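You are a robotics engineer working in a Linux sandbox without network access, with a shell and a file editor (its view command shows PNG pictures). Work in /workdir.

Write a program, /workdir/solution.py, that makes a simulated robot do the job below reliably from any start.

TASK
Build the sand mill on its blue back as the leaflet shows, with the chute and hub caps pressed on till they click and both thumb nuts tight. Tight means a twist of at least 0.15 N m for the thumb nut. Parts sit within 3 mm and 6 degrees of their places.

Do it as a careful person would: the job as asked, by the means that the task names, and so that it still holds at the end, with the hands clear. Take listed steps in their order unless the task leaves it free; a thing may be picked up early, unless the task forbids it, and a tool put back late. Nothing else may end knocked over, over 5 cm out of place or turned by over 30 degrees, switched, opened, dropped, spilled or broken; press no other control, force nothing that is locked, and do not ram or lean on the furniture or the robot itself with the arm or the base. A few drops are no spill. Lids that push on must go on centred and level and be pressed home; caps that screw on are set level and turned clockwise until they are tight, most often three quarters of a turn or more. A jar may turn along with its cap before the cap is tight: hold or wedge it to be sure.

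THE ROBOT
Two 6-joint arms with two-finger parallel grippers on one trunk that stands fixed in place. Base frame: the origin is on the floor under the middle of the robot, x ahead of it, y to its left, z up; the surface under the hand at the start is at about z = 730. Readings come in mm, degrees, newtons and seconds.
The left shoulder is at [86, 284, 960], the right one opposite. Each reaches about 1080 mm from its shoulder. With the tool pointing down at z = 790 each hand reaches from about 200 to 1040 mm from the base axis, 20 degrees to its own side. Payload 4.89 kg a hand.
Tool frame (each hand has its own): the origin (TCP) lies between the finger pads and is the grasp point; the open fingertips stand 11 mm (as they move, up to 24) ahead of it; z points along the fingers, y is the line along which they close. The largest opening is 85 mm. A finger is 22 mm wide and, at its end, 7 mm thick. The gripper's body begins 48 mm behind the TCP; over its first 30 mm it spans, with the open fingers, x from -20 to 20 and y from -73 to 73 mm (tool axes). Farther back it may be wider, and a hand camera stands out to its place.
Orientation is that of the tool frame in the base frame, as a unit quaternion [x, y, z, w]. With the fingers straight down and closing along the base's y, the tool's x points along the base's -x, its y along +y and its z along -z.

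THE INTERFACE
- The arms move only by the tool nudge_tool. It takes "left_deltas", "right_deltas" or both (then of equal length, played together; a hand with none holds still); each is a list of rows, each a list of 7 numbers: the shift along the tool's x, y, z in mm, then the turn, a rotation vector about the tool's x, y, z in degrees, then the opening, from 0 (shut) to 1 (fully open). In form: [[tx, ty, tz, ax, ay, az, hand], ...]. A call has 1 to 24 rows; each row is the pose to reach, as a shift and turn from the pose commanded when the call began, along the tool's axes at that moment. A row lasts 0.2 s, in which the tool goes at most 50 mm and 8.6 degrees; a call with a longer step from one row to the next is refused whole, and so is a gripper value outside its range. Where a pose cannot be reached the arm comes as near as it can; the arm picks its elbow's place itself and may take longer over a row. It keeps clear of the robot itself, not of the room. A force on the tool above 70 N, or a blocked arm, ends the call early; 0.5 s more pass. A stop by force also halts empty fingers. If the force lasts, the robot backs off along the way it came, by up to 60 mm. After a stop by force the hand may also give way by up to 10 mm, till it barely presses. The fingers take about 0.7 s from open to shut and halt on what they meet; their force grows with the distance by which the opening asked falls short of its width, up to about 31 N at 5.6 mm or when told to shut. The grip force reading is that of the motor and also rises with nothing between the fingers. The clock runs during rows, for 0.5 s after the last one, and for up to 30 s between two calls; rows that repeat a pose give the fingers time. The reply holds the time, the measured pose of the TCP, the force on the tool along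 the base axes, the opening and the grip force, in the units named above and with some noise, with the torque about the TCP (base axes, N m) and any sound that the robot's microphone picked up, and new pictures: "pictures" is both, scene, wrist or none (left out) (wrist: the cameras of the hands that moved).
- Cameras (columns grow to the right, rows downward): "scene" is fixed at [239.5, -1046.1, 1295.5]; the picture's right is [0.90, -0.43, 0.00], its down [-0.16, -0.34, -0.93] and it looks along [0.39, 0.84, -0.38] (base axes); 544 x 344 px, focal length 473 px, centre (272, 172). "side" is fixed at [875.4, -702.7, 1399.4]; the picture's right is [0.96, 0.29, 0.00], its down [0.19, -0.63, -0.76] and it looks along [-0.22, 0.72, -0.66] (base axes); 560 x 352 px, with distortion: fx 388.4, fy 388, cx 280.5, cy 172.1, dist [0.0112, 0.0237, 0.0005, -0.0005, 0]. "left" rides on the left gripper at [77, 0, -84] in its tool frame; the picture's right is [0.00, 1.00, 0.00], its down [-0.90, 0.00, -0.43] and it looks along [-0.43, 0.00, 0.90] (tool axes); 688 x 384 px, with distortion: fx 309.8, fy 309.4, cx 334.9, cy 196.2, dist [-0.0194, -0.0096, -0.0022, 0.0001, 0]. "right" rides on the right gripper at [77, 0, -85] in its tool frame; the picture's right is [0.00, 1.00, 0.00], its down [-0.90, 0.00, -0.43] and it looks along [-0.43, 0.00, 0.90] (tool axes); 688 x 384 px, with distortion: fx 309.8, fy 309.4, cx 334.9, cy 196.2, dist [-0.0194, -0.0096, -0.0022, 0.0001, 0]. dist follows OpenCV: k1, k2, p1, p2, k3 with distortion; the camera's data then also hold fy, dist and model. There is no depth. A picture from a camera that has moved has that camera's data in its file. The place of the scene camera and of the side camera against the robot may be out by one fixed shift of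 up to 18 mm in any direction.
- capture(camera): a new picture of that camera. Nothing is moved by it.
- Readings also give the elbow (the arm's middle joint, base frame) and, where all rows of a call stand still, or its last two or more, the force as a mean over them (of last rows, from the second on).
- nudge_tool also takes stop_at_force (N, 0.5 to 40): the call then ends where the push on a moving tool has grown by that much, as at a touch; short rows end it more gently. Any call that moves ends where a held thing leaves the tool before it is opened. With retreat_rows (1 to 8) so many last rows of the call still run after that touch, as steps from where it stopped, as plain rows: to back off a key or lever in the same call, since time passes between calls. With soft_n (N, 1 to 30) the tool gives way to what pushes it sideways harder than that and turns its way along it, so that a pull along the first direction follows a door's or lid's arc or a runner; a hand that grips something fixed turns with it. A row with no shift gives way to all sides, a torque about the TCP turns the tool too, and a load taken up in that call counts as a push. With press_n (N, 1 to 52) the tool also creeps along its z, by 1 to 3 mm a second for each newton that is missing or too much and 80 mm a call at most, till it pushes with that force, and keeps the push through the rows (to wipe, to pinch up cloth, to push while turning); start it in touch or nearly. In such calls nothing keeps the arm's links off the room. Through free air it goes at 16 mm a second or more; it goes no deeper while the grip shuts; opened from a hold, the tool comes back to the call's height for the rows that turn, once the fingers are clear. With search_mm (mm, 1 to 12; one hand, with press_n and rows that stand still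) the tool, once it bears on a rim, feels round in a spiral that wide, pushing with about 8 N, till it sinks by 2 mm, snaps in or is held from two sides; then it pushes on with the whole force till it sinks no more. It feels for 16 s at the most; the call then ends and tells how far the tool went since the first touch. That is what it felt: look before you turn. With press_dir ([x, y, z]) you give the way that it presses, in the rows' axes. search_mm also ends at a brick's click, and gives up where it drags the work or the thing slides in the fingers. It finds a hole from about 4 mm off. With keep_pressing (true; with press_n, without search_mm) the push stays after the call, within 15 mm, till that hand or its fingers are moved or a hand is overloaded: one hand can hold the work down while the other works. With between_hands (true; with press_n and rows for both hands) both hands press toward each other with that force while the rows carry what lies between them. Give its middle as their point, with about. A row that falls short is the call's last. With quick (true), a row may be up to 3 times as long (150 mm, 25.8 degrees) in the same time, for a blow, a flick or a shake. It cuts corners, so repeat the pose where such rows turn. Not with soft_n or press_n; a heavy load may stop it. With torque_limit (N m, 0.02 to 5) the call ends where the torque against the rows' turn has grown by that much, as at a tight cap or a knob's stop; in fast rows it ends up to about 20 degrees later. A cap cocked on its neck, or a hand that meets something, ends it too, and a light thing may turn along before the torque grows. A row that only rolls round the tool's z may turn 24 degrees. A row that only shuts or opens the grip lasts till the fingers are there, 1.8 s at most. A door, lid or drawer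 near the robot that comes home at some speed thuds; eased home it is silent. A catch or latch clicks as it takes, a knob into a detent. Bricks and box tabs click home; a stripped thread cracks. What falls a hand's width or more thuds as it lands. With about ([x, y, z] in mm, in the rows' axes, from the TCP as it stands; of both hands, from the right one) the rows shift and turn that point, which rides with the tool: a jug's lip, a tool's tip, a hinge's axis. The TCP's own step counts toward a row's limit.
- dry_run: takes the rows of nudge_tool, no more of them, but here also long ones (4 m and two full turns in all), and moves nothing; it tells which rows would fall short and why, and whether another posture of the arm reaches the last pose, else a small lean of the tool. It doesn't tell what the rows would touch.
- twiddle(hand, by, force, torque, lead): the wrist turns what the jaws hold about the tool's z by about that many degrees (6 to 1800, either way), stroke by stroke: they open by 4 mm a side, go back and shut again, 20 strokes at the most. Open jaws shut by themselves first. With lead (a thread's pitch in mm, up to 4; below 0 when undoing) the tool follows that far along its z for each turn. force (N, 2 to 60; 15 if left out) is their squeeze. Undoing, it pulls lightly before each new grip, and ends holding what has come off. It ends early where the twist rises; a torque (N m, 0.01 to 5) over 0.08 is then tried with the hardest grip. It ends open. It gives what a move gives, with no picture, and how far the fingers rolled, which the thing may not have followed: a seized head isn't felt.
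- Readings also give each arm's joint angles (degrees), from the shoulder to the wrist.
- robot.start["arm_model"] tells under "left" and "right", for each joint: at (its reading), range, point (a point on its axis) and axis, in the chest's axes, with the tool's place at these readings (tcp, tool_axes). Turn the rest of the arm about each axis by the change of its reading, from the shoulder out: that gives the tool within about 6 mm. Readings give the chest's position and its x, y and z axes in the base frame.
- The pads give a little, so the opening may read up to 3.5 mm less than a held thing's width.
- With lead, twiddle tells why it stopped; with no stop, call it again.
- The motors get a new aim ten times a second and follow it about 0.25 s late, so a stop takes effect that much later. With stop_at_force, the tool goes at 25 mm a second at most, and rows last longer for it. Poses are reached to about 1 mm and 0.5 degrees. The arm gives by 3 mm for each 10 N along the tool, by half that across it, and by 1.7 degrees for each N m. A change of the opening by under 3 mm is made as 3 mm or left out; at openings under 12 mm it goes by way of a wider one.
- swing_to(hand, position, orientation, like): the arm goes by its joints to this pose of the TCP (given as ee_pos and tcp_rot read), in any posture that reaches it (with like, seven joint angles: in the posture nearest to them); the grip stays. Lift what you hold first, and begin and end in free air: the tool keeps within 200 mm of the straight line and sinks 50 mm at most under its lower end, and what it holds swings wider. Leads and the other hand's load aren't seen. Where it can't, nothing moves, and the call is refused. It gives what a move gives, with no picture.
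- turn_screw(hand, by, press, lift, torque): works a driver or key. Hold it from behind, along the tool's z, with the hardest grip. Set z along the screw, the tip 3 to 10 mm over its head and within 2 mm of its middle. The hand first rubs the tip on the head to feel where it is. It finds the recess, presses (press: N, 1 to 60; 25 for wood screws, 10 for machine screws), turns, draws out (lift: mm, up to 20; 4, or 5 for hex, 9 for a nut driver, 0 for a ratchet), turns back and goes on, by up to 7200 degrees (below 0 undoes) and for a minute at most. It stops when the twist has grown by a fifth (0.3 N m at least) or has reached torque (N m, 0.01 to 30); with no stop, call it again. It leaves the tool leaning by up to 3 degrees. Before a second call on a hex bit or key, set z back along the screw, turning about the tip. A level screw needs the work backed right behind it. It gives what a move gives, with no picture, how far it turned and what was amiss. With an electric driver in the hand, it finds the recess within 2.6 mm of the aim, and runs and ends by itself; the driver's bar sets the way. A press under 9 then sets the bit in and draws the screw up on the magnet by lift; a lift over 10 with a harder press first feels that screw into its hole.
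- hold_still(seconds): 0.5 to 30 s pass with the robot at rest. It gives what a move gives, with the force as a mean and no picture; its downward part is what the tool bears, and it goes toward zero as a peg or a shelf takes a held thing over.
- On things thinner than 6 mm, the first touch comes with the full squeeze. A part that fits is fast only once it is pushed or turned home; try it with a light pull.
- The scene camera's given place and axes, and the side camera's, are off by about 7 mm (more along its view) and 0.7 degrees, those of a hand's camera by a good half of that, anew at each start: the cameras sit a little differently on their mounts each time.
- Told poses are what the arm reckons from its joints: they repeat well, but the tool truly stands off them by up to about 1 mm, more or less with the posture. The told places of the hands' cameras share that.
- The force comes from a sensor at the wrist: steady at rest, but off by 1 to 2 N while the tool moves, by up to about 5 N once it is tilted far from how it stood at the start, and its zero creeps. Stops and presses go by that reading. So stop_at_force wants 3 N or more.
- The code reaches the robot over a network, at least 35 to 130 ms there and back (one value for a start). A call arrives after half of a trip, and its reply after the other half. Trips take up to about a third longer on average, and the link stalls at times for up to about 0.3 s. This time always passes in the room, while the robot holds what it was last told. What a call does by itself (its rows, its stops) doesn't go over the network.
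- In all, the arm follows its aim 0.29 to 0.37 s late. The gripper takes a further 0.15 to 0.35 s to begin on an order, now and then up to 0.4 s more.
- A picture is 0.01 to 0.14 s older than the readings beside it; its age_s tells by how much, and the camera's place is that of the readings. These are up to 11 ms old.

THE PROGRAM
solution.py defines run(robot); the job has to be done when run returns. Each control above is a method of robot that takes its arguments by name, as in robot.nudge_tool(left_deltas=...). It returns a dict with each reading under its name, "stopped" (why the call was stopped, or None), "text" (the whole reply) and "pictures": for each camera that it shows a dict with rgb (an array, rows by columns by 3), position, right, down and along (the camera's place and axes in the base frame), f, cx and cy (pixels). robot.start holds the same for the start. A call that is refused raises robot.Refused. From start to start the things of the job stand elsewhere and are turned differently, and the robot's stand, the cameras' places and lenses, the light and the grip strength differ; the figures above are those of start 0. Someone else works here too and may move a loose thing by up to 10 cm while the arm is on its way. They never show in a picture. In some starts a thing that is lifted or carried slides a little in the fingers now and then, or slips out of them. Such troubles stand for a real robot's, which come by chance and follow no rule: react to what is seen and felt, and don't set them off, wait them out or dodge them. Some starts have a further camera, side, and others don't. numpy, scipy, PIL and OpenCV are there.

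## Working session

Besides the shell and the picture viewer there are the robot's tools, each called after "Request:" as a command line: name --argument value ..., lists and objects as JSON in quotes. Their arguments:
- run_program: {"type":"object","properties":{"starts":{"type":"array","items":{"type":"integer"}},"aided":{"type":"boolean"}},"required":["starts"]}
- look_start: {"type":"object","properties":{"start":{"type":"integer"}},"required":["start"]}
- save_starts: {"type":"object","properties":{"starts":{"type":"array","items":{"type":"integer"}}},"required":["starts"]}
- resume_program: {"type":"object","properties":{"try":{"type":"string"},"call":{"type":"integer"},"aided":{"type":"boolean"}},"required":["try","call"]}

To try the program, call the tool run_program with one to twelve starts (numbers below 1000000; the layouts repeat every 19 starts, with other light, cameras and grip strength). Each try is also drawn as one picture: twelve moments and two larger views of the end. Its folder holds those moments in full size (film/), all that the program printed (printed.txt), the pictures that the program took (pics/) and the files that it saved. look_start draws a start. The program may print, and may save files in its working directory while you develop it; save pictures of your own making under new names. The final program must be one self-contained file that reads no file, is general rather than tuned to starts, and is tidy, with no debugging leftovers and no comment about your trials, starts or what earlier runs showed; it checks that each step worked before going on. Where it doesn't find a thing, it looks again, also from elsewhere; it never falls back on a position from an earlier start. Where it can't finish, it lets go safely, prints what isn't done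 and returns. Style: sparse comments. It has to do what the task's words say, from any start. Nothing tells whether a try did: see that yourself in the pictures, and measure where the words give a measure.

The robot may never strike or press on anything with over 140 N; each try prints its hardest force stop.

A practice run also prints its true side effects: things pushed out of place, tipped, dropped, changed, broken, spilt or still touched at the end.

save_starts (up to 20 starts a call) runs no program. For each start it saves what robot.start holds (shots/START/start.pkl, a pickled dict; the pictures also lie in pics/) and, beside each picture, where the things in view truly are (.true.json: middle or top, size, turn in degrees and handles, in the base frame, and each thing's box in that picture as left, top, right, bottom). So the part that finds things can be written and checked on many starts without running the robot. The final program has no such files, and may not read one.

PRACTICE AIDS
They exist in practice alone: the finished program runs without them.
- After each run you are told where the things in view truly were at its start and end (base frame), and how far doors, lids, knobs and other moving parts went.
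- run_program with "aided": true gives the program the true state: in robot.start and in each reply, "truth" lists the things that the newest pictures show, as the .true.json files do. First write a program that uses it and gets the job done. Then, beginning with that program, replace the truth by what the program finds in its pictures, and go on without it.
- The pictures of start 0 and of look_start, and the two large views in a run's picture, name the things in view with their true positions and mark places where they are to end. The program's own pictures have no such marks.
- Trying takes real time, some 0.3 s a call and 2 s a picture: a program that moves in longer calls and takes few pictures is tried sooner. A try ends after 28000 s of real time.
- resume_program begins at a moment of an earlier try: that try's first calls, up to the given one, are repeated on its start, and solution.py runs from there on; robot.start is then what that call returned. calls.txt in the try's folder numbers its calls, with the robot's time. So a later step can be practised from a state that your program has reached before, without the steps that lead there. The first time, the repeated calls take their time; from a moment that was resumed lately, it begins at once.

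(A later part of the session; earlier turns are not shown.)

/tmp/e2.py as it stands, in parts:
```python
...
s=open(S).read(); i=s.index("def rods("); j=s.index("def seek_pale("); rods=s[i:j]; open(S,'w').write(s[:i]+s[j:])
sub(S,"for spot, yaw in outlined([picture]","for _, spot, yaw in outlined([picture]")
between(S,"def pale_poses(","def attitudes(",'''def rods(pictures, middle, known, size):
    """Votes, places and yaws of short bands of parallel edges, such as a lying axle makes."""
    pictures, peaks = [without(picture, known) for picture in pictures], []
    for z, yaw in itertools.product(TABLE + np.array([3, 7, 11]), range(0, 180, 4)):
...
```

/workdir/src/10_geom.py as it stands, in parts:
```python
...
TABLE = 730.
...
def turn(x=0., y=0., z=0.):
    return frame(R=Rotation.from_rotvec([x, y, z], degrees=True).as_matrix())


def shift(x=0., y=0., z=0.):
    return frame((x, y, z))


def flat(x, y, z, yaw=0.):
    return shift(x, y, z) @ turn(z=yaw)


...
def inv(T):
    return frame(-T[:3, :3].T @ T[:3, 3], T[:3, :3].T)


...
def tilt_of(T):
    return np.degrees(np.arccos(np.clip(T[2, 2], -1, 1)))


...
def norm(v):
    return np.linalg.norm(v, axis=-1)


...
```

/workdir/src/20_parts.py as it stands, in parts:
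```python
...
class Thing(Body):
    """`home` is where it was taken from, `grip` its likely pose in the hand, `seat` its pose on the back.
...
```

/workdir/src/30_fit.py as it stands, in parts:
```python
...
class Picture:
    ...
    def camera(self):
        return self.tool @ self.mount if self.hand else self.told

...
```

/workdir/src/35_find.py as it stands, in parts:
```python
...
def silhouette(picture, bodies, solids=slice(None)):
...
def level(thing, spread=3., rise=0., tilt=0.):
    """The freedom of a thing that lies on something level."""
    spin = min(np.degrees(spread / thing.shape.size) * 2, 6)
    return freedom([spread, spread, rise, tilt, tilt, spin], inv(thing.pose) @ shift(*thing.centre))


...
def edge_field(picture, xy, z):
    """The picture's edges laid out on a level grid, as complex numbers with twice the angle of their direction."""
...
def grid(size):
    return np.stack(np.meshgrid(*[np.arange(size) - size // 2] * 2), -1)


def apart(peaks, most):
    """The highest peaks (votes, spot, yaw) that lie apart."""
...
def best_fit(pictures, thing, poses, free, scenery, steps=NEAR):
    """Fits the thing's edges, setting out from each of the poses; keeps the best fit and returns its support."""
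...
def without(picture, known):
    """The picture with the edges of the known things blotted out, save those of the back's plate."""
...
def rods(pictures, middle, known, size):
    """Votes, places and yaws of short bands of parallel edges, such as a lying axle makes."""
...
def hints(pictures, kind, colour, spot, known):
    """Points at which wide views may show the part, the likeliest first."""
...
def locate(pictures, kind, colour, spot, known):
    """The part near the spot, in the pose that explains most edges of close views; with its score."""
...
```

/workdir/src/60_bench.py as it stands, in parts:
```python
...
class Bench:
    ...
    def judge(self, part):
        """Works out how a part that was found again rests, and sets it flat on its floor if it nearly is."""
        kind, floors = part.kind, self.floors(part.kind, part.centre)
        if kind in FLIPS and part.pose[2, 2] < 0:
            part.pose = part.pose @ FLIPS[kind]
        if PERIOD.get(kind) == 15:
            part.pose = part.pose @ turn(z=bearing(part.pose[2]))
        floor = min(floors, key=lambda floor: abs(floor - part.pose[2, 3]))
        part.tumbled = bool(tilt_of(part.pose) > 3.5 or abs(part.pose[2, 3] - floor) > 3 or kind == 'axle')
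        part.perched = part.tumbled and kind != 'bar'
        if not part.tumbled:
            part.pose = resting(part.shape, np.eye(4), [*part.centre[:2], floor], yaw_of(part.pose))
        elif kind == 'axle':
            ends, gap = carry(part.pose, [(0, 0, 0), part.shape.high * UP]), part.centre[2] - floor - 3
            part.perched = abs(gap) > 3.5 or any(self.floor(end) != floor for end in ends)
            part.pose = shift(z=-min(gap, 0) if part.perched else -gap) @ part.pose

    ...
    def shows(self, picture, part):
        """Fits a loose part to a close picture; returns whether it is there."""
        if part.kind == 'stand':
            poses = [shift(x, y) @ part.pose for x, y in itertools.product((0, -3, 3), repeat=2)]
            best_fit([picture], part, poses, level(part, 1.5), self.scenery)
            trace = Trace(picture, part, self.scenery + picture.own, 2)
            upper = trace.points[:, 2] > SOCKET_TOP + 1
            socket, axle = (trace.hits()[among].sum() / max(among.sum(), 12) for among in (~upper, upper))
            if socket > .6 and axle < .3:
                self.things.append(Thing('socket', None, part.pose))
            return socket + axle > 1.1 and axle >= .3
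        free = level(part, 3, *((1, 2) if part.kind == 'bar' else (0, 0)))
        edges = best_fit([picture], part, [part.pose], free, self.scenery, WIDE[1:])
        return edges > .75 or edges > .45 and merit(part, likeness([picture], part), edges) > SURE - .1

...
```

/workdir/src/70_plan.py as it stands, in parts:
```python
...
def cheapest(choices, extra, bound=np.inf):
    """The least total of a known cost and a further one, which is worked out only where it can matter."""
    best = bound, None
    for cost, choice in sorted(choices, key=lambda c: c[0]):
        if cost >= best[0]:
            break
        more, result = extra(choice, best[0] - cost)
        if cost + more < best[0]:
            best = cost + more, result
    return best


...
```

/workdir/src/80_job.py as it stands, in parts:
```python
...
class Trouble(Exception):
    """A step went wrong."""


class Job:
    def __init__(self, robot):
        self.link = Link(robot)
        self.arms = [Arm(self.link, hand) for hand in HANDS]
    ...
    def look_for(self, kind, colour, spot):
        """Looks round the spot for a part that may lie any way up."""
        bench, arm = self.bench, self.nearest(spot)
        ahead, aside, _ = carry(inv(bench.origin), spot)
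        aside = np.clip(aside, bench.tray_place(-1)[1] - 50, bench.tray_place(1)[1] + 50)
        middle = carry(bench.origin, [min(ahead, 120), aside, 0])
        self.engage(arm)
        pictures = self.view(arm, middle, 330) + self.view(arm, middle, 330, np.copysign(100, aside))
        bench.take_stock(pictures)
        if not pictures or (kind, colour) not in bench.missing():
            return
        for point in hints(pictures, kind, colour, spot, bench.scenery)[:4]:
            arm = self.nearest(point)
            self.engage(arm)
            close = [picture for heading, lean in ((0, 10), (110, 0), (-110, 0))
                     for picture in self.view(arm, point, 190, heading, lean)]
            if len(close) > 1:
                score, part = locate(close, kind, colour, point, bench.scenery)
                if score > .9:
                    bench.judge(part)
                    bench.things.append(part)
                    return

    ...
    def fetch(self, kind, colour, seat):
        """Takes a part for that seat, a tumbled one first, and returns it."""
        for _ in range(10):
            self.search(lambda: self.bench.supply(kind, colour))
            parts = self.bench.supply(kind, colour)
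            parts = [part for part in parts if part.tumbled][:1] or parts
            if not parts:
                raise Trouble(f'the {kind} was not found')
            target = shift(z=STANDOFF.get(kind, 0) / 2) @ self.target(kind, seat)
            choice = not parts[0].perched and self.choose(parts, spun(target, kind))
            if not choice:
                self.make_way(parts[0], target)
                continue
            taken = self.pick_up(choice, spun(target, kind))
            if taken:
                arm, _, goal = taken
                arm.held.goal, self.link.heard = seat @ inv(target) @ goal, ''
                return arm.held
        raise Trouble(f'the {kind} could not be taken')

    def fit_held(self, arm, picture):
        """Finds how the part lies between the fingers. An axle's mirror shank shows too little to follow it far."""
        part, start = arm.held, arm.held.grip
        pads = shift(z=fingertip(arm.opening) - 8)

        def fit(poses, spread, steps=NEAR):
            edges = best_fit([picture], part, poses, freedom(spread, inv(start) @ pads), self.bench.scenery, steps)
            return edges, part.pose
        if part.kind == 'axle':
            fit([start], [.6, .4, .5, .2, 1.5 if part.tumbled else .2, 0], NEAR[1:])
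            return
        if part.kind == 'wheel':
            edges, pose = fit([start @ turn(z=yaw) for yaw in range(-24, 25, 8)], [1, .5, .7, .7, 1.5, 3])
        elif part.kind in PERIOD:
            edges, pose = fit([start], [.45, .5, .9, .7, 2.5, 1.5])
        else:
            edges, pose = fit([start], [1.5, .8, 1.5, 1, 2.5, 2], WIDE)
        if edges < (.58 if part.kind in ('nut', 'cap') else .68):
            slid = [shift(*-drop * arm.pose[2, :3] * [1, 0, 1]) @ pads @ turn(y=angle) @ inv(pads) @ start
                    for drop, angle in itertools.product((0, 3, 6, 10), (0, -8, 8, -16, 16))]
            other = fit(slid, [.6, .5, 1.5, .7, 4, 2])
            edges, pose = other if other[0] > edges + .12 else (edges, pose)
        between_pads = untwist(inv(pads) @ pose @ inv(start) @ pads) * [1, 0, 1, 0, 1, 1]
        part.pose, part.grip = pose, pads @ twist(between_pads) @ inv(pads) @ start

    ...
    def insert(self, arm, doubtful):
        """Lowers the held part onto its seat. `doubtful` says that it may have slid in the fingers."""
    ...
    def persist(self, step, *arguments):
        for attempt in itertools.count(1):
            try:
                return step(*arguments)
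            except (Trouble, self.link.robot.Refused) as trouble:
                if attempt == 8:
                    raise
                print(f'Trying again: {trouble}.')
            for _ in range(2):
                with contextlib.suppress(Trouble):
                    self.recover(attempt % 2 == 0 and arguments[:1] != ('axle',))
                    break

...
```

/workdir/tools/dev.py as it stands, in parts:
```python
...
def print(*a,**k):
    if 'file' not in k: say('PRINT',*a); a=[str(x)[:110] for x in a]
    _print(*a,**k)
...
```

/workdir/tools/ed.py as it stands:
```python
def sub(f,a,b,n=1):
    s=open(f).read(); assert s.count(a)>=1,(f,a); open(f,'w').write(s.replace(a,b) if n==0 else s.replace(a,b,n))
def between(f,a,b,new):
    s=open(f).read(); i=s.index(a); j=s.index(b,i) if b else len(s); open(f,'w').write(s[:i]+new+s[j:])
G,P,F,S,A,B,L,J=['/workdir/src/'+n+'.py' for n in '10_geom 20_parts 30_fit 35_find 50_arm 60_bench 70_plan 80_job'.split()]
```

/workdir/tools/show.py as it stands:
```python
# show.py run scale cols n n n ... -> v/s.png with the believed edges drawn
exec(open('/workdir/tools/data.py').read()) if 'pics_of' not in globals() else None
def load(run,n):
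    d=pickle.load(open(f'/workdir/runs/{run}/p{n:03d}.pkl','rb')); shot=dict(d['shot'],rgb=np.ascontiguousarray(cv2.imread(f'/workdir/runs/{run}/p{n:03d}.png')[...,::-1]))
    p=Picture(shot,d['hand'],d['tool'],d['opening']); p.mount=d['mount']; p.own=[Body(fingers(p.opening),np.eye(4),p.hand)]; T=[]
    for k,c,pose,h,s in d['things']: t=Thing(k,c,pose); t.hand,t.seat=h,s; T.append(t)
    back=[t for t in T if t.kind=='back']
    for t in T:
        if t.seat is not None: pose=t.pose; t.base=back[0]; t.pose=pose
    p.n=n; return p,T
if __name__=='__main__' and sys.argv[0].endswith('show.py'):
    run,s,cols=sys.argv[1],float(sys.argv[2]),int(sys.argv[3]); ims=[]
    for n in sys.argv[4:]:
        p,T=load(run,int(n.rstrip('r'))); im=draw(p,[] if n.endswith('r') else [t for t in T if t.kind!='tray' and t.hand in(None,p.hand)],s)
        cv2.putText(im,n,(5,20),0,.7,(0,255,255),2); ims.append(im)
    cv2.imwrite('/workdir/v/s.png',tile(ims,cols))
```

```bash
cd /workdir && awk '/DROP/{f=1} f' runs/026_start215/dev.txt | head -50 | cut -c1-160; sed -n 195,392p src/35_find.py
```

```text
[54 t108 r144] DROP axle [699.8 314.2 815.   81.9]
[55 t110 r145] ! heard: thud
[56 t112 r146] lose axle[699.8 314.3 815.1  81.9]
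[56 t112 r146] PRINT Trying again: the axle slipped out of the hand.
[56 t112 r146] recover False
[59 t115 r149] STEP 0 axle None
[59 t115 r149] look_for axle None [699.9 314.2 840.9]
[62 t118 r152]    ~true p22 steel axle [700.0, 315.0, 760.0] yaw -98.0 tilt 0 [734.0, 786.0]
[64 t122 r157]   missing [('axle', None)]
[71 t157 r205]   locate 0.86 axle [662.4 163.5 733. ] tilt 90
[78 t175 r225]   locate 0.71 axle [754.2 171.9 733. ] tilt 90
[85 t193 r243]   locate 0.58 axle [566.5 262.7 733. ] tilt 90
[85 t193 r243]  plan l axle 0.1 lean 0 head 7/2 goal lean 0 w6 0.1s
[85 t193 r243]  plan l axle 0.1 lean 0 head 3/2 goal lean 0 w6 0.0s
[85 t193 r243] inspect l stand[672.1 390.9 734.   90.1] [672.1 390.9 788.8   0.2]
[87 t200 r251]   missing [('axle', None)]
[87 t200 r251]   fit shows p33 stand [-0.2 -0.7  0.   0.   0.   0. ] s0.86  
[87 t200 r251]  = True
[87 t200 r251]  plan l axle 0.1 lean 0 head 3/2 goal lean 0 w6 0.0s
[87 t200 r251] reach_for l stand[672.8 390.6 734.   90.1] [672.8 390.6 788.8   0.4] 22
[90 t204 r256]   fit shows p34 stand [-0.2  0.1  0.   0.   0.   0. ] s0.91  
[91 t207 r259]  = True
[96 t214 r270]   ~inhand p35 steel axle [-0.4  1.2 29. ] tilt 0 believed [ 0.  0. 29.] 0
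[96 t214 r270]  held p35 [-0.2 -0.  -0.3 -0.   0.1 -0. ] s0.96/48  w6.0
[96 t214 r270]  fit fit_back p35 back [ 0.2 -0.3  0.   0.   0.  -0.1] s0.94/639
[99 t219 r279]   ~inhand p36 steel axle [-0.4  0.7 29.3] tilt 0 believed [-0.2 -0.  28.8] 0
[99 t219 r279]  held p36 [-0.   0.   0.1  0.  -0.  -0. ] s0.79/48  w6.0
[99 t219 r279]  fit line_up p36 back [ 0.1 -0.1  0.   0.   0.  -0. ] s0.95/546
[102 t223 r284]   ~inhand p37 steel axle [-0.6  0.9 29.3] tilt 0 believed [-0.2 -0.  28.8] 0
[102 t223 r284]  held p37 [-0.1 -0.1  0.  -0.  -0.   0. ] s0.65/49  w6.0
[102 t223 r284]  fit line_up p37 back [-0.1  0.   0.   0.   0.  -0. ] s0.93/542
[102 t223 r284]  let_go at [12.2 37.4  5.7 -0.4  0.1 30. ]
[104 t226 r287] confirm axle[742.5 120.  735.7  68.4]
[107 t230 r292]    ~true p38 steel axle [743.0, 121.0, 761.0] yaw -112.0 tilt 0 [735.0, 787.0]
[107 t230 r292]   fit fit_back p38 back [ 0.1 -0.2  0.   0.   0.   0.1] s0.96/1087 axle s0.93/96
[107 t230 r292]   fit confirm p38 axle [ 0.3 -0.1  0.1  0.3  0.1 -0. ] s0.95  seat error [ 0.4 -0.1  0.2  0.5  0.4  0. ]
[107 t230 r292]  = True
[107 t230 r292] STEP 1 axle None
[107 t230 r292]  plan l axle 0.2 lean 0 head 7/6 goal lean 0 w6 0.1s
[107 t230 r292] inspect l stand[672.2 340.9 734.   90.1] [672.2 340.9 788.8   0.2]
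[109 t234 r296]   missing [('axle', None)]
[109 t234 r296]   fit shows p39 stand [-0.6 -0.6  0.   0.   0.   0. ] s0.90  
[109 t234 r296]  = True
[109 t234 r296]  plan l axle 0.2 lean 0 head -7/6 goal lean 0 w6 0.1s
[109 t234 r296] reach_for l stand[672.7 340.3 734.   90.1] [672.7 340.3 788.8  14. ] 22
[112 t238 r301]   fit shows p40 stand [0. 0. 0. 0. 0. 0.] s0.91  
[113 t241 r303]  = True
[118 t248 r316]   ~inhand p41 steel axle [ 0.   0.9 28.4] tilt 0 believed [ 0.  0. 29.] 0
[118 t248 r316]  held p41 [-0.1  0.1 -0.1  0.   0.  -0. ] s0.83/48  w6.0
[118 t248 r316]  fit fit_back p41 back [-0.1  0.1  0.   0.   0.  -0.1] s0.95/751 axle s0.96/96
    return field / (abs(field) + 1e-6) * strength / (strength + 36) * (picture.inside(uv) & (seen[..., 2] > 50))


def grid(size):
    return np.stack(np.meshgrid(*[np.arange(size) - size // 2] * 2), -1)


def apart(peaks, most):
    """The highest peaks (votes, spot, yaw) that lie apart."""
    best = []
    for peak in sorted(peaks, key=lambda peak: -peak[0]):
        if all(norm(peak[1] - other[1]) > 20 for other in best):
            best.append(peak)
    return best[:most]


def outlined(pictures, shape, height, floor, middle, cell=2., size=512):
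    """Spots and yaws round the middle at which the shape's edges at that height match those of the pictures."""
    xy = middle[:2] + cell * grid(size)
    field = sum(edge_field(picture, xy, floor + height) for picture in pictures)
    spectrum, peaks = fft.fft2(ndimage.gaussian_filter(field, 1).astype(np.complex64)), []
    chosen = shape.bare[:len(shape.points)] & (abs(shape.points[:, 2] - height) < 1)
    for yaw in range(0, 360, 2):
        x, y, _ = np.round(carry(turn(z=yaw), shape.points[chosen] - shape.centre) / cell).astype(int).T
        template = np.zeros((size, size), np.complex64)
        np.add.at(template, (y, x), (carry(turn(z=yaw), shape.tangents[chosen]) @ [1, 1j, 0]) ** 2)
        votes = fft.ifft2(spectrum * np.conj(fft.fft2(template))).real
        peaks.append((votes.max(), xy.reshape(-1, 2)[votes.argmax()], yaw))
    return apart(peaks, 3)


def seek_pale(pictures, kind, colour, floors, scenery, middle):
    """Like seek, for the trays and the white bar, which colour does not set off well enough."""
    shape, found = SHAPES[kind], []
    height, floor = (BAR_THICK, TABLE + RAILS) if kind == 'bar' else (shape.high[2], TABLE)
    for picture in pictures:
        for _, spot, yaw in outlined([picture], shape, height, floor, middle):
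            thing = Thing(kind, colour)
            poses = [resting(shape, np.eye(4), [*spot, z], yaw) for z in floors(np.r_[spot, TABLE])]
            score = best_pose(pictures, thing, poses, scenery)
            if in_the_open(thing.centre, picture, scenery):
                found.append((score, thing))
    return distinct(found)


def seek_stands(pictures, tray, scenery):
    """The row of the axles' sockets has the colour of its tray and is found by their round edges."""
    xy = np.stack(np.meshgrid(np.arange(-115., 116), np.arange(-125., 126)), -1)
    points = carry(tray.pose, at_height(xy.reshape(-1, 2), TRAY_FLOOR + SOCKET_TOP))
    votes, views = np.zeros(xy.shape[:2]), np.zeros(xy.shape[:2])
    for picture in pictures:
        uv = picture.pixels(points).reshape(xy.shape)
        plain = colours(picture, 'grey')[0] & ~picture.masks['white']
        plain = picture.sample(plain.astype(np.float32), uv) * picture.inside(uv) > .5
        plain = cv2.erode(plain.astype(np.uint8), cv2.getStructuringElement(cv2.MORPH_ELLIPSE, (21, 21)))
        grey = cv2.GaussianBlur(np.log(picture.sample(picture.rgb.astype(np.float32), uv).mean(2) + 5), (0, 0), .7)
        slope = np.stack(np.gradient(grey - cv2.GaussianBlur(grey, (0, 0), 2.5))[::-1], -1)
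        slope /= norm(slope)[..., None] + .015
        rounds = [np.roll(abs(slope @ out) - abs(slope @ [-out[1], out[0]]),
                          tuple(-np.round(8.8 * out[::-1]).astype(int)), (0, 1)) for out in ring(24)]
        weight = plain * (300 / norm(picture.camera[:3, 3] - points).reshape(plain.shape)) ** 4
        votes += weight * np.mean(rounds, 0)
        views += weight
    votes = cv2.GaussianBlur(votes / (views + .2), (0, 0), .8)
    rows = []
    for angle in np.radians([-2, -1, 0, 1, 2, 88, 89, 90, 91, 92]):
        pitch = np.round(SOCKET_PITCH * np.array([np.cos(angle), np.sin(angle)])).astype(int)
        three = [cv2.warpAffine(votes, np.c_[np.eye(2), k * pitch], votes.shape[::-1]) for k in (-1, 0, 1)]
        scores = (np.mean(three, 0) + np.min(three, 0)) / 2
        rows.append((scores.max(), xy.reshape(-1, 2)[scores.argmax()], pitch))
    score, middle, pitch = max(rows, key=lambda row: row[0])
    return [(score, Thing('stand', None, tray.pose @ shift(*middle + k * pitch, TRAY_FLOOR))) for k in (-1, 0, 1)]


def best_fit(pictures, thing, poses, free, scenery, steps=NEAR):
    """Fits the thing's edges, setting out from each of the poses; keeps the best fit and returns its support."""
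    results = []
    for thing.pose in poses:
        results.append((support(refine(pictures, {thing: free}, scenery, steps)[thing]), thing.pose))
    edges, thing.pose = max(results, key=lambda r: r[0])
    return edges


# Finding a part that has fallen, and may lie any way up.

def strays(picture, kind, colour, known):
    """Points on the patches of a colour that the known things leave unexplained."""
    shown, open_view = colours(picture, colour)
    same = [t for t in known if t.colour == colour and not t.hand or t.kind == 'leaflet']
    free = cv2.dilate(silhouette(picture, same), np.ones((7, 7))) == 0
    picture.masks[colour], picture.masks[colour,] = shown & free, open_view & free
    found, thing = [], Thing(kind, colour)
    for middle, area in patches(picture, colour):
        thing.pose = shift(*picture.on_level(middle, TABLE + 15)[0] - thing.shape.centre)
        if .25 < area / (overlap(picture, thing)[2] + 1) < 3:
            found.append(thing.centre)
    return found


def without(picture, known):
    """The picture with the edges of the known things blotted out, save those of the back's plate."""
    parts = [t for t in known if not t.hand and t.kind != 'back']
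    mask = silhouette(picture, parts) | silhouette(picture, [t for t in known if t.kind == 'back'], slice(1, None))
    picture = copy.copy(picture)
    picture.slopes = [image * (cv2.dilate(mask, np.ones((5, 5))) == 0)[..., None] for image in picture.slopes]
    return picture


def rods(pictures, middle, known, size):
    """Votes, places and yaws of short bands of parallel edges, such as a lying axle makes."""
    pictures, peaks = [without(picture, known) for picture in pictures], []
    for z, yaw in itertools.product(TABLE + np.array([3, 7, 11]), range(0, 180, 4)):
        xy = middle[:2] + grid(size) @ turn(z=yaw)[:2, :2].T
        along = np.mean([np.maximum(edge_field(picture, xy, z).real, 0) for picture in pictures], 0)
        pieces = cv2.blur(along, (13, 7))
        band = [np.roll(pieces, k, 1) for k in (-18, -6, 6, 18)]
        ends, sides = [np.roll(pieces, k, 1) for k in (-34, 34)], [np.roll(np.mean(band, 0), k, 0) for k in (-9, 9)]
        votes = (np.mean(band, 0) + np.min(band, 0) - np.sum(ends, 0) - np.mean(sides, 0))[15:-15, 35:-35]
        peaks.append((votes.max(), np.r_[xy[15:-15, 35:-35].reshape(-1, 2)[votes.argmax()], z], yaw))
    return apart(peaks, 4)


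def bar_poses(pictures, spot, known, size):
    shape, pictures = SHAPES['bar'], [without(picture, known) for picture in pictures]
    return [resting(shape, np.eye(4), [*xy, z], yaw) for z in TABLE + np.array([3, 13])
            for _, xy, yaw in outlined(pictures, shape, BAR_THICK, z, spot, size=size)]


def hints(pictures, kind, colour, spot, known):
    """Points at which wide views may show the part, the likeliest first."""
    if kind == 'axle':
        points = [point for _, point, _ in rods(pictures, spot, known, 384)]
    elif kind == 'bar':
        points = [carry(pose, SHAPES[kind].centre) for pose in bar_poses(pictures, spot, known, 512)]
    else:
        points = [point for picture in pictures for point in strays(picture, kind, colour, known)]
        points.sort(key=lambda point: norm(point - spot))
    return [point for i, point in enumerate(points) if all(norm(point - other) > 25 for other in points[:i])]


def attitudes(kind):
    """All ways up, some 20 degrees apart."""
    return [turn(z=yaw) @ turn(y=tilt) @ turn(z=roll) for tilt in np.linspace(0, 180, 9)
            for yaw in np.arange(0, 360, 22.5 / (np.sin(np.radians(tilt)) + .01))
            for roll in range(0, PERIOD.get(kind, 360), 20)]


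def coloured_poses(pictures, thing, spot, known):
    """Poses near the spot in which the thing fills the patches of its colour in views from several sides."""
    across, sums = .01 * np.eye(3), .01 * spot
    for picture in pictures:
        for point in sorted(strays(picture, thing.kind, thing.colour, known), key=lambda p: norm(p - spot))[:1]:
            ray = unit(point - picture.camera[:3, 3])
            off_ray = np.eye(3) - np.outer(ray, ray)
            across, sums = across + off_ray, sums + off_ray @ point
    centre, middle = np.linalg.solve(across, sums), shift(*thing.shape.centre)
    ways = [lambda pose, a, way=way: pose @ middle @ twist(a * way) @ inv(middle)
            for way in np.diag([1.5 + thing.shape.size / 15] * 3 + [10] * 3)]

    def score(pose):
        thing.pose = pose
        return likeness(pictures, thing)
    ranked = sorted((shift(*centre) @ T @ inv(middle) for T in attitudes(thing.kind)), key=score, reverse=True)
    starts, poses = [], []
    for up in (1, -1):
        thing.pose = next(pose for pose in ranked if pose[2, 2] * up > .99)
        climb(pictures, thing, ways[:3] + ways[5:])
        poses.append(thing.pose)
    for pose in ranked:
        turns = (inv(other) @ pose for other in starts)
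        if len(starts) < 10 and all((tilt_of(T) if thing.kind in PERIOD else norm(untwist(T)[3:])) > 35 for T in turns):
            thing.pose = pose
            climb(pictures, thing, ways)
            starts, poses = starts + [pose], poses + [thing.pose]
    return poses


def locate(pictures, kind, colour, spot, known):
    """The part near the spot, in the pose that explains most edges of close views; with its score."""
    thing, results = Thing(kind, colour), []
    middle = shift(*thing.shape.centre)
    if kind == 'axle':
        votes, point, yaw = rods(pictures, spot, known, 120)[0]
        return votes, Thing(kind, colour, flat(*point, yaw) @ turn(y=90) @ inv(middle))
    if kind == 'bar':
        poses = [pose @ middle @ turn(x=tilt) @ inv(middle) for pose in bar_poses(pictures, spot, known, 256)
                 for tilt in (0, -6, 6)]
    else:
        poses = coloured_poses(pictures, thing, spot, known)
    for thing.pose in poses:
        for steps in (WIDE[kind != 'bar':4], NEAR):
            traces = refine(pictures, {thing: freedom([3, 3, 3, 6, 6, 6], middle)}, known, steps)[thing]
        hits = np.concatenate([t.hits() for t in traces] + [np.zeros(0)])
        alike = .5 if kind == 'bar' else likeness(pictures, thing)
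        if carry(thing.pose, thing.shape.corners)[:, 2].min() > TABLE - 3:
            results.append((alike * (hits.sum() - .6 * len(hits)), merit(thing, alike, support(traces)), thing.pose))
    _, score, thing.pose = max(results, key=lambda r: r[0], default=(0, 0, thing.pose))
    return score, thing
```

```bash
cd /workdir && awk '/DROP/{f=1} f' runs/026_start210/dev.txt | grep "~true\|look_for\|survey" | head -24 | cut -c1-150; ls runs/026_start215/p*.png | wc -l; python3 tools/show.py 026_start215 1.25 2 22r 23r && cp v/s.png v/a.png;  python3 tools/show.py 026_start210 1.25 2 22r 23r && python3 -c "
import cv2,numpy as np
cv2.imwrite('/workdir/v/s.png',np.vstack([cv2.imread('/workdir/v/a.png'),cv2.imread('/workdir/v/s.png')]))"
```

```text
[59 t117 r159] look_for axle None [685.1 342.1 840.5]
[62 t120 r164]    ~true p22 steel axle [686.0, 343.0, 760.0] yaw -101.0 tilt 0 [734.0, 786.0]
[114 t254 r322]    ~true p41 steel axle [713.0, 117.0, 761.0] yaw -121.0 tilt 0 [735.0, 787.0]
[116 t257 r326] look_for axle None [676.9 289.9 759.8]
[159 t371 r463]   ~true p59 steel axle [707.0, 321.0, 737.0] yaw -137.0 tilt 90 [733.0, 741.0]
[170 t389 r490]    ~true p62 steel axle [731.0, 62.0, 761.0] yaw -121.0 tilt 0 [735.0, 787.0]
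[170 t389 r490] survey ((33.79 253.77 320) (73.79 53.77 380))
[174 t395 r499] survey ((-53.39 -376.85 320) (-13.39 -176.85 380))
[179 t403 r511] survey ((-16.21 273.77 240) (133.79 273.77 250))
[184 t410 r522] survey ((-103.39 -396.85 240) (46.61 -396.85 250))
[189 t418 r533] survey ((213.79 263.77 380) (13.79 63.77 250) (113.79 63.77 280))
[196 t430 r552] survey ((126.61 -386.85 380) (-73.39 -186.85 250) (26.61 -186.85 280))
[203 t441 r567] look_for axle None [734.8 130.7 730. ]
[239 t542 r689] look_for axle None [715.3 293.4 820.2]
[242 t546 r693]    ~true p85 steel axle [681.0, 309.0, 737.0] yaw -137.0 tilt 90 [733.0, 740.0]
[298 t661 r856]    ~true p100 steel axle [786.0, 43.0, 761.0] yaw -109.0 tilt 180 [735.0, 787.0]
[324 t705 r918]    ~true p106 sand chute [683.0, 84.0, 752.0] yaw 43.0 tilt 0 [735.0, 769.0]
[341 t737 r959] look_for wheel red [801.7 235.3 830.2]
[344 t740 r964]    ~true p109 red paddle wheel [801.0, 222.0, 754.0] yaw -56.0 tilt 24 [726.0, 783.0]
[365 t792 r1029] look_for wheel red [760.7 351.3 754.8]
[368 t795 r1033]    ~true p115 red paddle wheel [761.0, 352.0, 749.0] yaw 19.0 tilt 0 [734.0, 764.0]
[399 t854 r1103]    ~true p125 red paddle wheel [714.0, 117.0, 758.0] yaw 74.0 tilt 0 [743.0, 773.0]
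[415 t879 r1131] look_for wheel yellow [825.3 374.  830. ]
[418 t882 r1134]    ~true p128 yellow paddle wheel [804.0, 393.0, 758.0] yaw -118.0 tilt 98 [719.0, 796.0]
528
```

View /workdir/v/s.png

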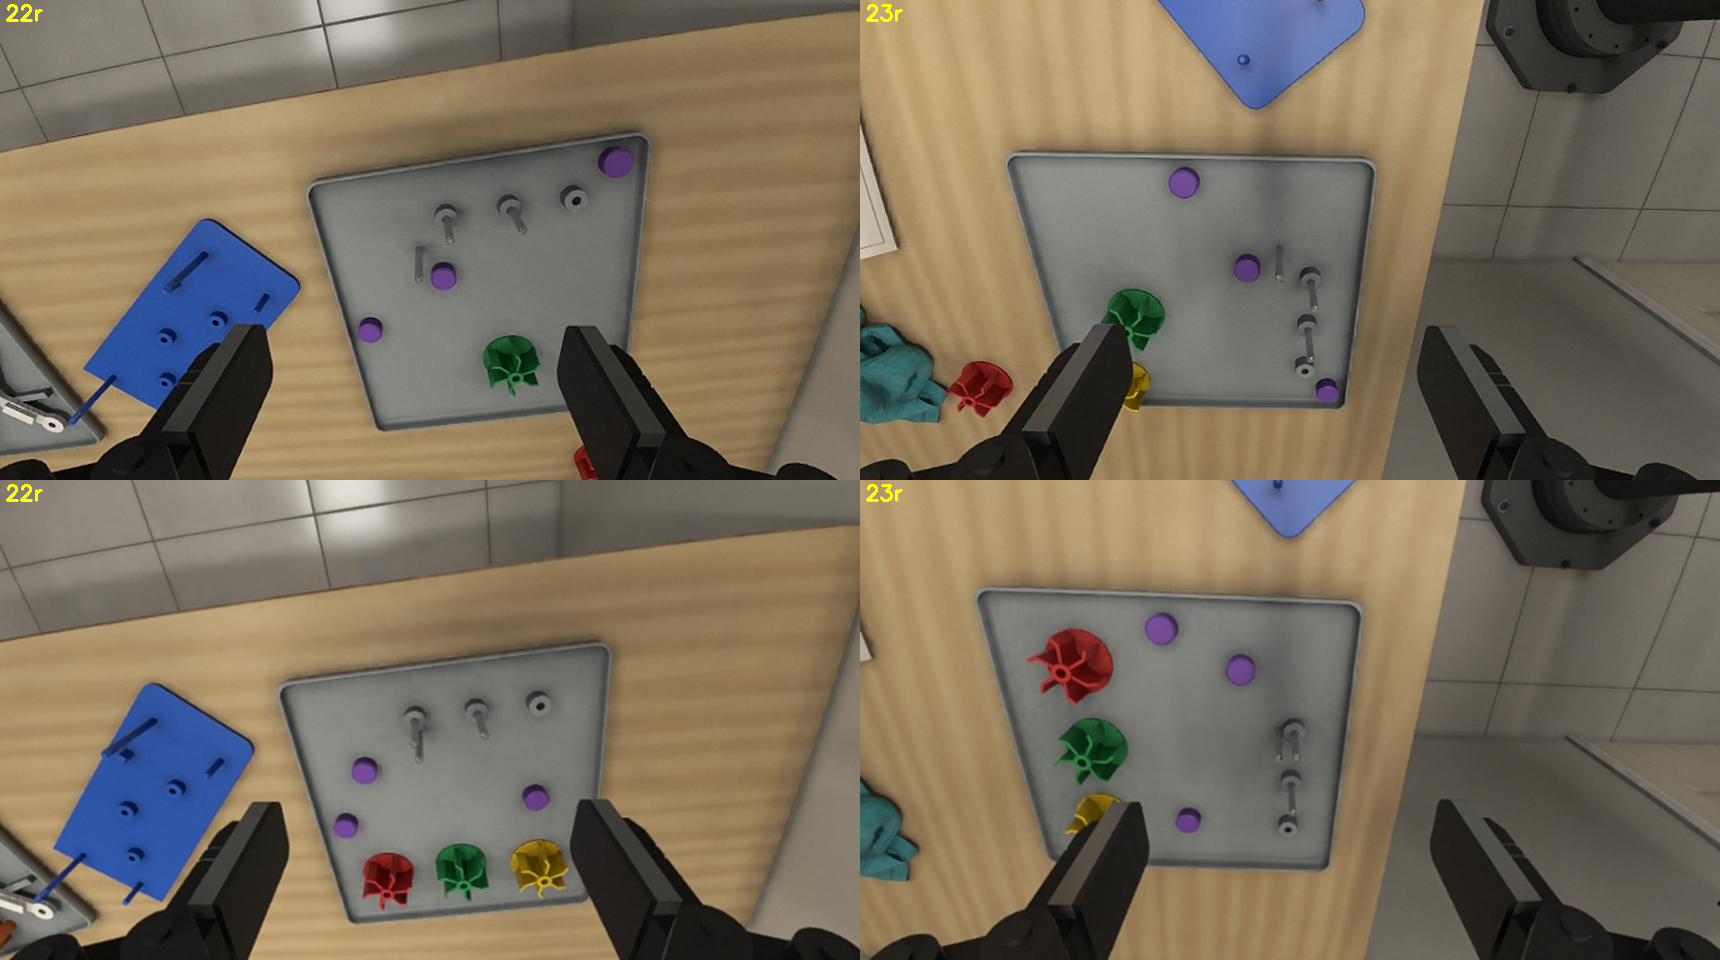

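```bash
cd /workdir && sed -n 183,195p src/35_find.py; cat tools/cases.py | head -40; awk '/DROP/{f=1} f' runs/026_start215/dev.txt | grep "look_for\|locate\|missing" | head -40 | cut -c1-90 | tr '\n' ';'
```

```text
            tried.append(thing.centre)
            found.append((score, thing))
    return distinct(found)


def edge_field(picture, xy, z):
    """The picture's edges laid out on a level grid, as complex numbers with twice the angle of their direction."""
    seen = carry(inv(picture.camera), at_height(xy.reshape(-1, 2), z)).reshape(*xy.shape[:2], 3)
    uv = picture.project(seen)
    slope = np.stack([picture.sample(image, uv) for image in picture.slopes], -1)
    gx, gy = ((slope * np.gradient(uv, axis=axis)[:, :, None]).sum(-1) for axis in (1, 0))
    field, strength = -((gx + 1j * gy) ** 2).sum(-1), (slope ** 2).sum((2, 3)) / picture.grain ** 2
    return field / (abs(field) + 1e-6) * strength / (strength + 36) * (picture.inside(uv) & (seen[..., 2] > 50))
import sys,glob,re,ast; sys.path.insert(0,'/workdir/tools')
from show import *
CASES=[]
for f in sorted(glob.glob('/workdir/runs/023*/dev.txt')):
    for l in open(f):
        if 'CASE' in l: CASES.append((f.split('/')[-2],*ast.literal_eval(l.split('CASE ')[1])))
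def tile(p,c,half=60,scale=2):
    uv=p.pixels(np.array(c,float)).round().astype(int); im=cv2.copyMakeBorder(p.rgb,200,200,200,200,cv2.BORDER_CONSTANT)
    x,y=np.clip(uv,-100,700)+200; return cv2.resize(im[y-half:y+half,x-half:x+half],None,fx=scale,fy=scale,interpolation=cv2.INTER_CUBIC)
def sheet(tiles,cols,out):
    tiles=tiles+[tiles[0]*0]*(-len(tiles)%cols)
    cv2.imwrite(out,np.vstack([np.hstack(tiles[i:i+cols]) for i in range(0,len(tiles),cols)])[...,::-1])
[59 t115 r149] look_for axle None [699.9 314.2 840.9];[64 t122 r157]   missing [('axle', None)];[71 t157 r205]   locate 0.86 axle [662.4 163.5 733. ] tilt 90;[78 t175 r225]   locate 0.71 axle [754.2 171.9 733. ] tilt 90;[85 t193 r243]   locate 0.58 axle [566.5 262.7 733. ] tilt 90;[87 t200 r251]   missing [('axle', None)];[109 t234 r296]   missing [('axle', None)];[133 t272 r344]   missing [('axle', None)];[138 t279 r353]   missing [('axle', None)];[143 t287 r362]   missing [('axle', None)];[148 t294 r371]   missing [('axle', None)];[155 t305 r384]   missing [('axle', None)];[162 t316 r396]   missing [('axle', None)];[162 t316 r396] look_for axle None [766.5  89.  730. ];[167 t326 r409]   missing [('axle', None)];[174 t360 r454]   locate 0.76 axle [861.1  46.1 733. ] tilt 90;[182 t382 r481]   locate 0.72 axle [767.6 -25.8 733. ] tilt 90;[189 t400 r507]   locate 0.66 axle [812.3 -26.  733. ] tilt 90;[197 t421 r534]   locate 0.84 axle [663.4 164.3 733. ] tilt 90;[197 t421 r534] look_for axle None [767.1 367.  730. ];[201 t431 r549]   missing [('axle', None)];[208 t465 r602]   locate 0.77 axle [692.8 187.2 733. ] tilt 90;[215 t483 r621]   locate 0.58 axle [660.4 239.  737. ] tilt 90;[222 t501 r640]   locate 0.58 axle [658.1 238.6 737. ] tilt 90;[229 t520 r659]   locate 0.55 axle [631.  460.1 737. ] tilt 90;[229 t520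 r659] look_for axle None [ 759.7 -214.5  730. ];[234 t532 r670]   missing [('axle', None)];[241 t565 r717]   locate 0.50 axle [ 810.4 -117.7  733. ] tilt 90;[248 t583 r738]   locate 0.58 axle [637.1 -96.8 737. ] tilt 90;[255 t602 r760]   locate 0.75 axle [768.3 -26.9 733. ] tilt 90;[262 t620 r783]   locate 0.53 axle [857.1 -78.9 737. ] tilt 90;[269 t632 r796]   missing [('axle', None)];[274 t640 r804]   missing [('axle', None)];[279 t647 r811]   missing [('axle', None)];[284 t655 r820]   missing [('axle', None)];[291 t666 r831]   missing [('axle', None)];[298 t677 r842]   missing [('axle', None)];[298 t677 r842] look_for axle None [766.5  89.  730. ];[302 t683 r851]   missing [('axle', None)];[310 t722 r908]   locate 0.77 axle [768.2 -28.  733. ] tilt 90;
```

```bash
cd /workdir && cat > /tmp/up.py <<'E'
import sys; sys.path.insert(0,'/workdir/tools')
from show import *
import time
def uprights(pictures, middle, known, size):
    """Likewise for the bands that a standing axle makes, all leaning away from the cameras."""
    pictures, xy = [without(picture, known) for picture in pictures], middle[:2] + grid(size)
    outward = [np.exp(-2j * np.angle((xy - picture.camera[:2, 3]) @ [1, 1j])) for picture in pictures]

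    def piece(height):
        return np.mean([np.maximum((edge_field(picture, xy, TABLE + height + more) * out).real, 0)
                        for picture, out in zip(pictures, outward) for more in (-3, 3)], 0)
    band = [cv2.blur(piece(height), (7, 7)) for height in (11, 23, 35, 47)]
    ends = [cv2.blur(piece(height), (7, 7)) for height in (-14, 72)]
    votes = np.mean(band, 0) + np.min(band, 0) - np.sum(ends, 0)
    votes = (votes - cv2.blur(np.mean(band,0), (31, 31)))
    tops = np.argwhere((votes == ndimage.maximum_filter(votes, 21)) & (votes > .05))
    return apart([(votes[i, j], np.r_[xy[i, j], TABLE + 30], None) for i, j in tops], 4)
if __name__=='__main__':
  for run,ns,spot,size in (('026_start215',(22,23),(700,314),384),('026_start210',(22,23),(685,342),384),('026_start215',(27,28,29),(700,314),120),('026_start210',(33,34,35),(685,342),120),('026_start210',(85,86),(715,293),384),('026_start210',(87,88,89),(680,309),120)):
    P=[load(run,n) for n in ns]; T=P[-1][1]; P=[p for p,_ in P]; known=[t for t in T if t.kind not in('tray','rails')]
    t=time.time(); u=uprights(P,np.r_[spot,730.],known,size); t=time.time()-t
    print(run,ns,f'{t:.1f}s',[(round(v,2),p[:2].round(0).tolist()) for v,p,_ in u]); print('    rods',[(round(float(v),2),p[:2].round(0).tolist()) for v,p,_ in rods(P,np.r_[spot,730.],known,size)])
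E
python3 /tmp/up.py | sed 's/np.float..//g'
```

```text
026_start215 (22, 23) 1.4s [((0.67), [700.0, 313.0]), ((0.39), [649.0, 144.0]), ((0.39), [719.0, 208.0]), ((0.38), [735.0, 187.0])]
    rods [(0.9, [663.0, 165.0]), (0.88, [738.0, 188.0]), (0.72, [753.0, 172.0]), (0.72, [544.0, 277.0])]
026_start210 (22, 23) 1.5s [((0.51), [688.0, 343.0]), ((0.5), [864.0, 501.0]), ((0.37), [522.0, 410.0]), ((0.31), [565.0, 180.0])]
    rods [(1.06, [662.0, 182.0]), (1.03, [706.0, 185.0]), (0.7, [569.0, 266.0]), (0.7, [662.0, 241.0])]
026_start215 (27, 28, 29) 0.3s [((0.35), [699.0, 317.0]), ((0.22), [640.0, 294.0])]
    rods [(0.21, [695.0, 333.0]), (0.13, [702.0, 313.0]), (0.09, [714.0, 333.0])]
026_start210 (33, 34, 35) 0.3s [((0.51), [744.0, 346.0]), ((0.47), [686.0, 342.0]), ((0.21), [635.0, 351.0]), ((0.13), [635.0, 282.0])]
    rods [(0.22, [688.0, 355.0]), (0.17, [708.0, 348.0]), (0.14, [707.0, 301.0]), (0.1, [668.0, 350.0])]
026_start210 (85, 86) 1.5s [((0.56), [906.0, 474.0]), ((0.4), [788.0, 245.0]), ((0.34), [571.0, 429.0]), ((0.33), [685.0, 290.0])]
    rods [(0.98, [679.0, 310.0]), (0.94, [664.0, 184.0]), (0.77, [704.0, 184.0]), (0.77, [640.0, 161.0])]
026_start210 (87, 88, 89) 0.2s [((0.16), [638.0, 367.0]), ((0.13), [670.0, 306.0]), ((0.12), [638.0, 336.0]), ((0.1), [683.0, 289.0])]
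    rods [(1.05, [681.0, 309.0]), (0.33, [630.0, 302.0]), (0.17, [685.0, 332.0]), (0.14, [707.0, 297.0])]
```

```bash
cd /workdir && cat > /tmp/e.py <<'E'
exec(open('/workdir/tools/ed.py').read())
between(S,"def without(","def rods(",'''def without(picture, known):
    """The picture with the edges of the known things blotted out; the face of the back's plate stays."""
    back = [t for t in known if t.kind == 'back']
    plate = silhouette(picture, back, slice(1))
    mask = (silhouette(picture, [t for t in known if not t.hand and t not in back])
            | silhouette(picture, back, slice(1, None)) | plate - cv2.erode(plate, np.ones((7, 7))))
    picture = copy.copy(picture)
    picture.slopes = [image * (cv2.dilate(mask, np.ones((5, 5))) == 0)[..., None] for image in picture.slopes]
    return picture


''')
sub(S,"def bar_poses(",'''def uprights(pictures, middle, known, size):
    """Likewise for the bands that a standing axle makes, which lead away from each camera."""
    pictures, xy = [without(picture, known) for picture in pictures], middle[:2] + grid(size)
    outward = [np.exp(-2j * np.angle((xy - picture.camera[:2, 3]) @ [1, 1j])) for picture in pictures]

    def piece(height):
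        return cv2.blur(np.mean([np.maximum((edge_field(picture, xy, TABLE + height + more) * out).real, 0)
                                 for picture, out in zip(pictures, outward) for more in (-3, 3)], 0), (7, 7))
    band = [piece(height) for height in (11, 23, 35, 47)]
    votes = np.mean(band, 0) + np.min(band, 0) - piece(-14) - piece(72) - cv2.blur(np.mean(band, 0), (31, 31))
    tops = np.argwhere(votes == ndimage.maximum_filter(votes, 21))
    return apart([(votes[i, j], np.r_[xy[i, j], TABLE + 25], 0) for i, j in tops], 3)


def bar_poses(''')
sub(S,"""        points = [point for _, point, _ in rods(pictures, spot, known, 384)]
""","""        peaks = [(norm(point - spot) / 400 - votes - bonus, point) for finder, bonus in ((rods, 0), (uprights, .3))
                 for votes, point, _ in finder(pictures, spot, known, 384)]
        points = [point for _, point in sorted(peaks, key=lambda peak: peak[0])]
""")
sub(S,"""        votes, point, yaw = rods(pictures, spot, known, 120)[0]
        return votes, Thing(kind, colour, flat(*point, yaw) @ turn(y=90) @ inv(middle))
""","""        votes, point, _ = uprights(pictures, spot, known, 80)[0]
        standing = votes / 2 + best_fit(pictures, thing, [shift(*point[:2], TABLE + 3)], level(thing, 1.5, 1.5), known)
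        lying, point, yaw = rods(pictures, spot, known, 120)[0]
        if lying > standing:
            thing.pose = flat(*point, yaw) @ turn(y=90) @ inv(middle)
        return max(lying, standing), thing
""")
sub(B," > 3 or kind == 'axle')"," > 3)")
sub(B,"""        free = level(part, 3, *((1""","""        if part.kind == 'axle':
            return best_fit([picture], part, [part.pose], level(part, .6), self.scenery) > .4
        free = level(part, 3, *((1""")
sub(J,"[part for part in parts if part.tumbled][:1] or parts","[part for part in parts if part.tumbled or part.kind == 'axle'][:1] or parts")
sub(J,"a tumbled one first","a fallen one first")
sub(J,"bench.scenery)[:4]:","bench.scenery)[:5]:")
sub(L,"""            best = cost + more, result
    return best
""","""            best = cost + more, result
    return (np.inf, None) if best[1] is None else best
""")
sub(J,'''    """A step went wrong."""
''','''    """A step went wrong."""


class Missing(Trouble):
    """A search all round came to nothing."""
''')
sub(J,"raise Trouble(f'the {kind} was not found')","raise Missing(f'the {kind} was not found')")
sub(J,"""                if attempt == 8:""","""                if attempt >= (3 if isinstance(trouble, Missing) else 8):""")
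E
python3 /tmp/e.py; grep -n "def silhouette" -A16 src/35_find.py; cat > /tmp/up2.py <<'E'
import sys; sys.path.insert(0,'/workdir/tools')
from show import *
for run,ns,spot in (('026_start215',(22,23),(700,314,840)),('026_start210',(22,23),(685,342,840)),('026_start210',(85,86),(715,293,820))):
    P=[load(run,n) for n in ns]; T=P[-1][1]; P=[p for p,_ in P]; known=[t for t in T if t.kind not in('tray','rails')]
    print(run,[h.round(0).tolist() for h in hints(P,'axle',None,np.array(spot,float),known)],[round(float(v),2) for v,_,_ in rods(P,np.array(spot,float),known,384)])
for run,ns,spot in (('026_start215',(27,28,29),(700,314)),('026_start210',(33,34,35),(685,342)),('026_start210',(33,34,35),(744,346)),('026_start210',(87,88,89),(680,309)),('026_start210',(24,25,26),(662,182)),('026_start210',(27,28,29),(706,185)),('026_start215',(24,25,26),(662,164))):
    P=[load(run,n) for n in ns]; T=P[-1][1]; P=[p for p,_ in P]; known=[t for t in T if t.kind not in('tray','rails')]
    s,t=locate(P,'axle',None,np.r_[spot,750.],known); print(run,ns,round(s,2),t.centre,tilt_of(t.pose))
E
python3 /tmp/up2.py; cat tools/offline.py; grep "~true" runs/026_start216/dev.txt | tail -2
```

```text
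10:def silhouette(picture, bodies, solids=slice(None)):
11-    mask = np.zeros(picture.size[::-1], np.uint8)
12-    for body in bodies:
13-        for solid in body.shape.solids[solids]:
14-            seen = carry(picture.sees(body), solid.skin(6))
15-            if seen[:, 2].max() > 15:
16-                cv2.fillConvexPoly(mask, cv2.convexHull(picture.project(seen[seen[:, 2] > 15]).astype(np.int32)), 1)
17-    return mask
18-
19-
20-def colour_masks(picture):
21-    hsv = cv2.cvtColor(cv2.GaussianBlur(picture.rgb, (0, 0), .8).astype(np.float32) / 255, cv2.COLOR_RGB2HSV)
22-    hue, saturation, value = hsv.transpose(2, 0, 1)
23-    hand = silhouette(picture, picture.own, slice(6))
24-    black = cv2.morphologyEx(((value < .22) & (saturation < .45)).astype(np.uint8), cv2.MORPH_OPEN, np.ones((7, 7)))
25-    hand = cv2.dilate(hand | black & cv2.dilate(hand, np.ones((81, 301))), np.ones((5, 5))) > 0
26-    masks = {name: ((hue - low) % 360 < high - low) & (saturation > least) & (value > .07)
026_start215 [[700.0, 313.0, 755.0], [663.0, 240.0, 733.0], [815.0, 238.0, 737.0], [544.0, 277.0, 733.0], [754.0, 149.0, 755.0], [628.0, 469.0, 737.0], [890.0, 489.0, 755.0]] [0.72, 0.68, 0.63, 0.62]
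026_start210 [[688.0, 343.0, 755.0], [662.0, 241.0, 737.0], [569.0, 266.0, 733.0], [705.0, 189.0, 733.0], [569.0, 235.0, 733.0], [522.0, 410.0, 755.0], [864.0, 501.0, 755.0]] [0.7, 0.7, 0.7, 0.67]
026_start210 [[679.0, 310.0, 737.0], [788.0, 245.0, 755.0], [569.0, 426.0, 737.0], [906.0, 474.0, 755.0], [889.0, 234.0, 741.0], [903.0, 267.0, 741.0]] [0.98, 0.75, 0.62, 0.6]
026_start215 (27, 28, 29) 0.69 [699.   316.12 758.58] 0.0
026_start210 (33, 34, 35) 1.0 [685.15 342.64 758.31] 0.0
026_start210 (33, 34, 35) 0.26 [777.69 350.14 733.  ] 89.99999999999999
026_start210 (87, 88, 89) 1.05 [681.41 309.02 737.  ] 89.99999999999999
026_start210 (24, 25, 26) 0.42 [649.07 173.22 758.89] 1.2074182697257333e-06
026_start210 (27, 28, 29) 0.36 [710.16 183.37 733.  ] 89.99999999999999
026_start215 (24, 25, 26) 0.29 [659.94 167.57 733.  ] 89.99999999999999
import sys,time; sys.path.insert(0,'/workdir/tools')
from cases import *
class R: pass
def job_at(run,n):
    r=R(); r.start=pickle.load(open(f'/workdir/runs/{run}/first.pkl','rb')); job=Job(r)
    p,T=load(run,n); job.bench=Bench([t for t in T if t.kind=='back'][0]); job.bench.things=T
    p0,T0=load(run,12); b0=[t for t in T0 if t.kind=='back'][0]; job.bench.origin=Bench(b0).origin
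    job.bench.views=[load(run,k)[0] for k in range(3,15)]
    return job
def desc(c):
    arm,part,(tool,grip,hold,goal)=c
    return f"{arm.hand[0]} w{hold.width} lean {tilt_of(tool@DOWN):.0f}>{tilt_of(goal@grip@DOWN):.0f} to tilt {tilt_of(goal):.0f}"
def solve(job,part):
    b=job.bench; out=[]; seat=[s for k,c,s in STEPS if k==part.kind][0]
    def put(thing,goals):
        c=goals and job.choose([thing],goals)
        if c:
            out.append(('' if thing is part else 'NB '+thing.kind+' ')+desc(c)); g=c[2][3]; f=b.floor(carry(g,thing.shape.centre)); r=np.eye(4) if tilt_of(g)<40 else turn(x=90) if thing.kind=='foot' else frame(R=g[:3,:3]); thing.pose=resting(thing.shape,r,[*carry(g,thing.shape.centre)[:2],f],0); b.judge(thing)
        return bool(c)
    job.put_aside=put
    for _ in range(4):
        if not part.tumbled: return out+['ok']
        c=not part.perched and job.choose([part],spun(b.back.pose@seat,part.kind))
        if c: return out+['SEAT '+desc(c)]
        try: job.make_way(part,b.back.pose@seat)
        except Trouble: return out+['FAIL']
    return out+['LOOP']
if __name__=='__main__':
    loc=pickle.load(open('/tmp/loc.pkl','rb'))
    for i in map(int,sys.argv[1:]):
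        run,kind,col,n0,n1,spot,tr=CASES[i]; job=job_at(run,n0)
        if i in loc: part=Thing(kind,col,loc[i])
        else: part=locate([load(run,n)[0] for n in range(n0+1,n1+1)],kind,col,np.array(tr['centre']),job.bench.scenery)[1]
        job.bench.judge(part); job.bench.things.append(part); t=time.time()
        if part.tumbled: print(i,kind,f'tilt {tilt_of(part.pose):.0f}',solve(job,part),f'{time.time()-t:.0f}s',flush=True)
[324 t607 r760]    ~true p91 sand hopper [733.0, 196.0, 755.0] yaw 11.0 tilt 0 [735.0, 776.0]
[343 t638 r796]    ~true p94 mill foot [826.0, -103.0, 753.0] yaw -51.0 tilt 73 [732.0, 773.0]
```

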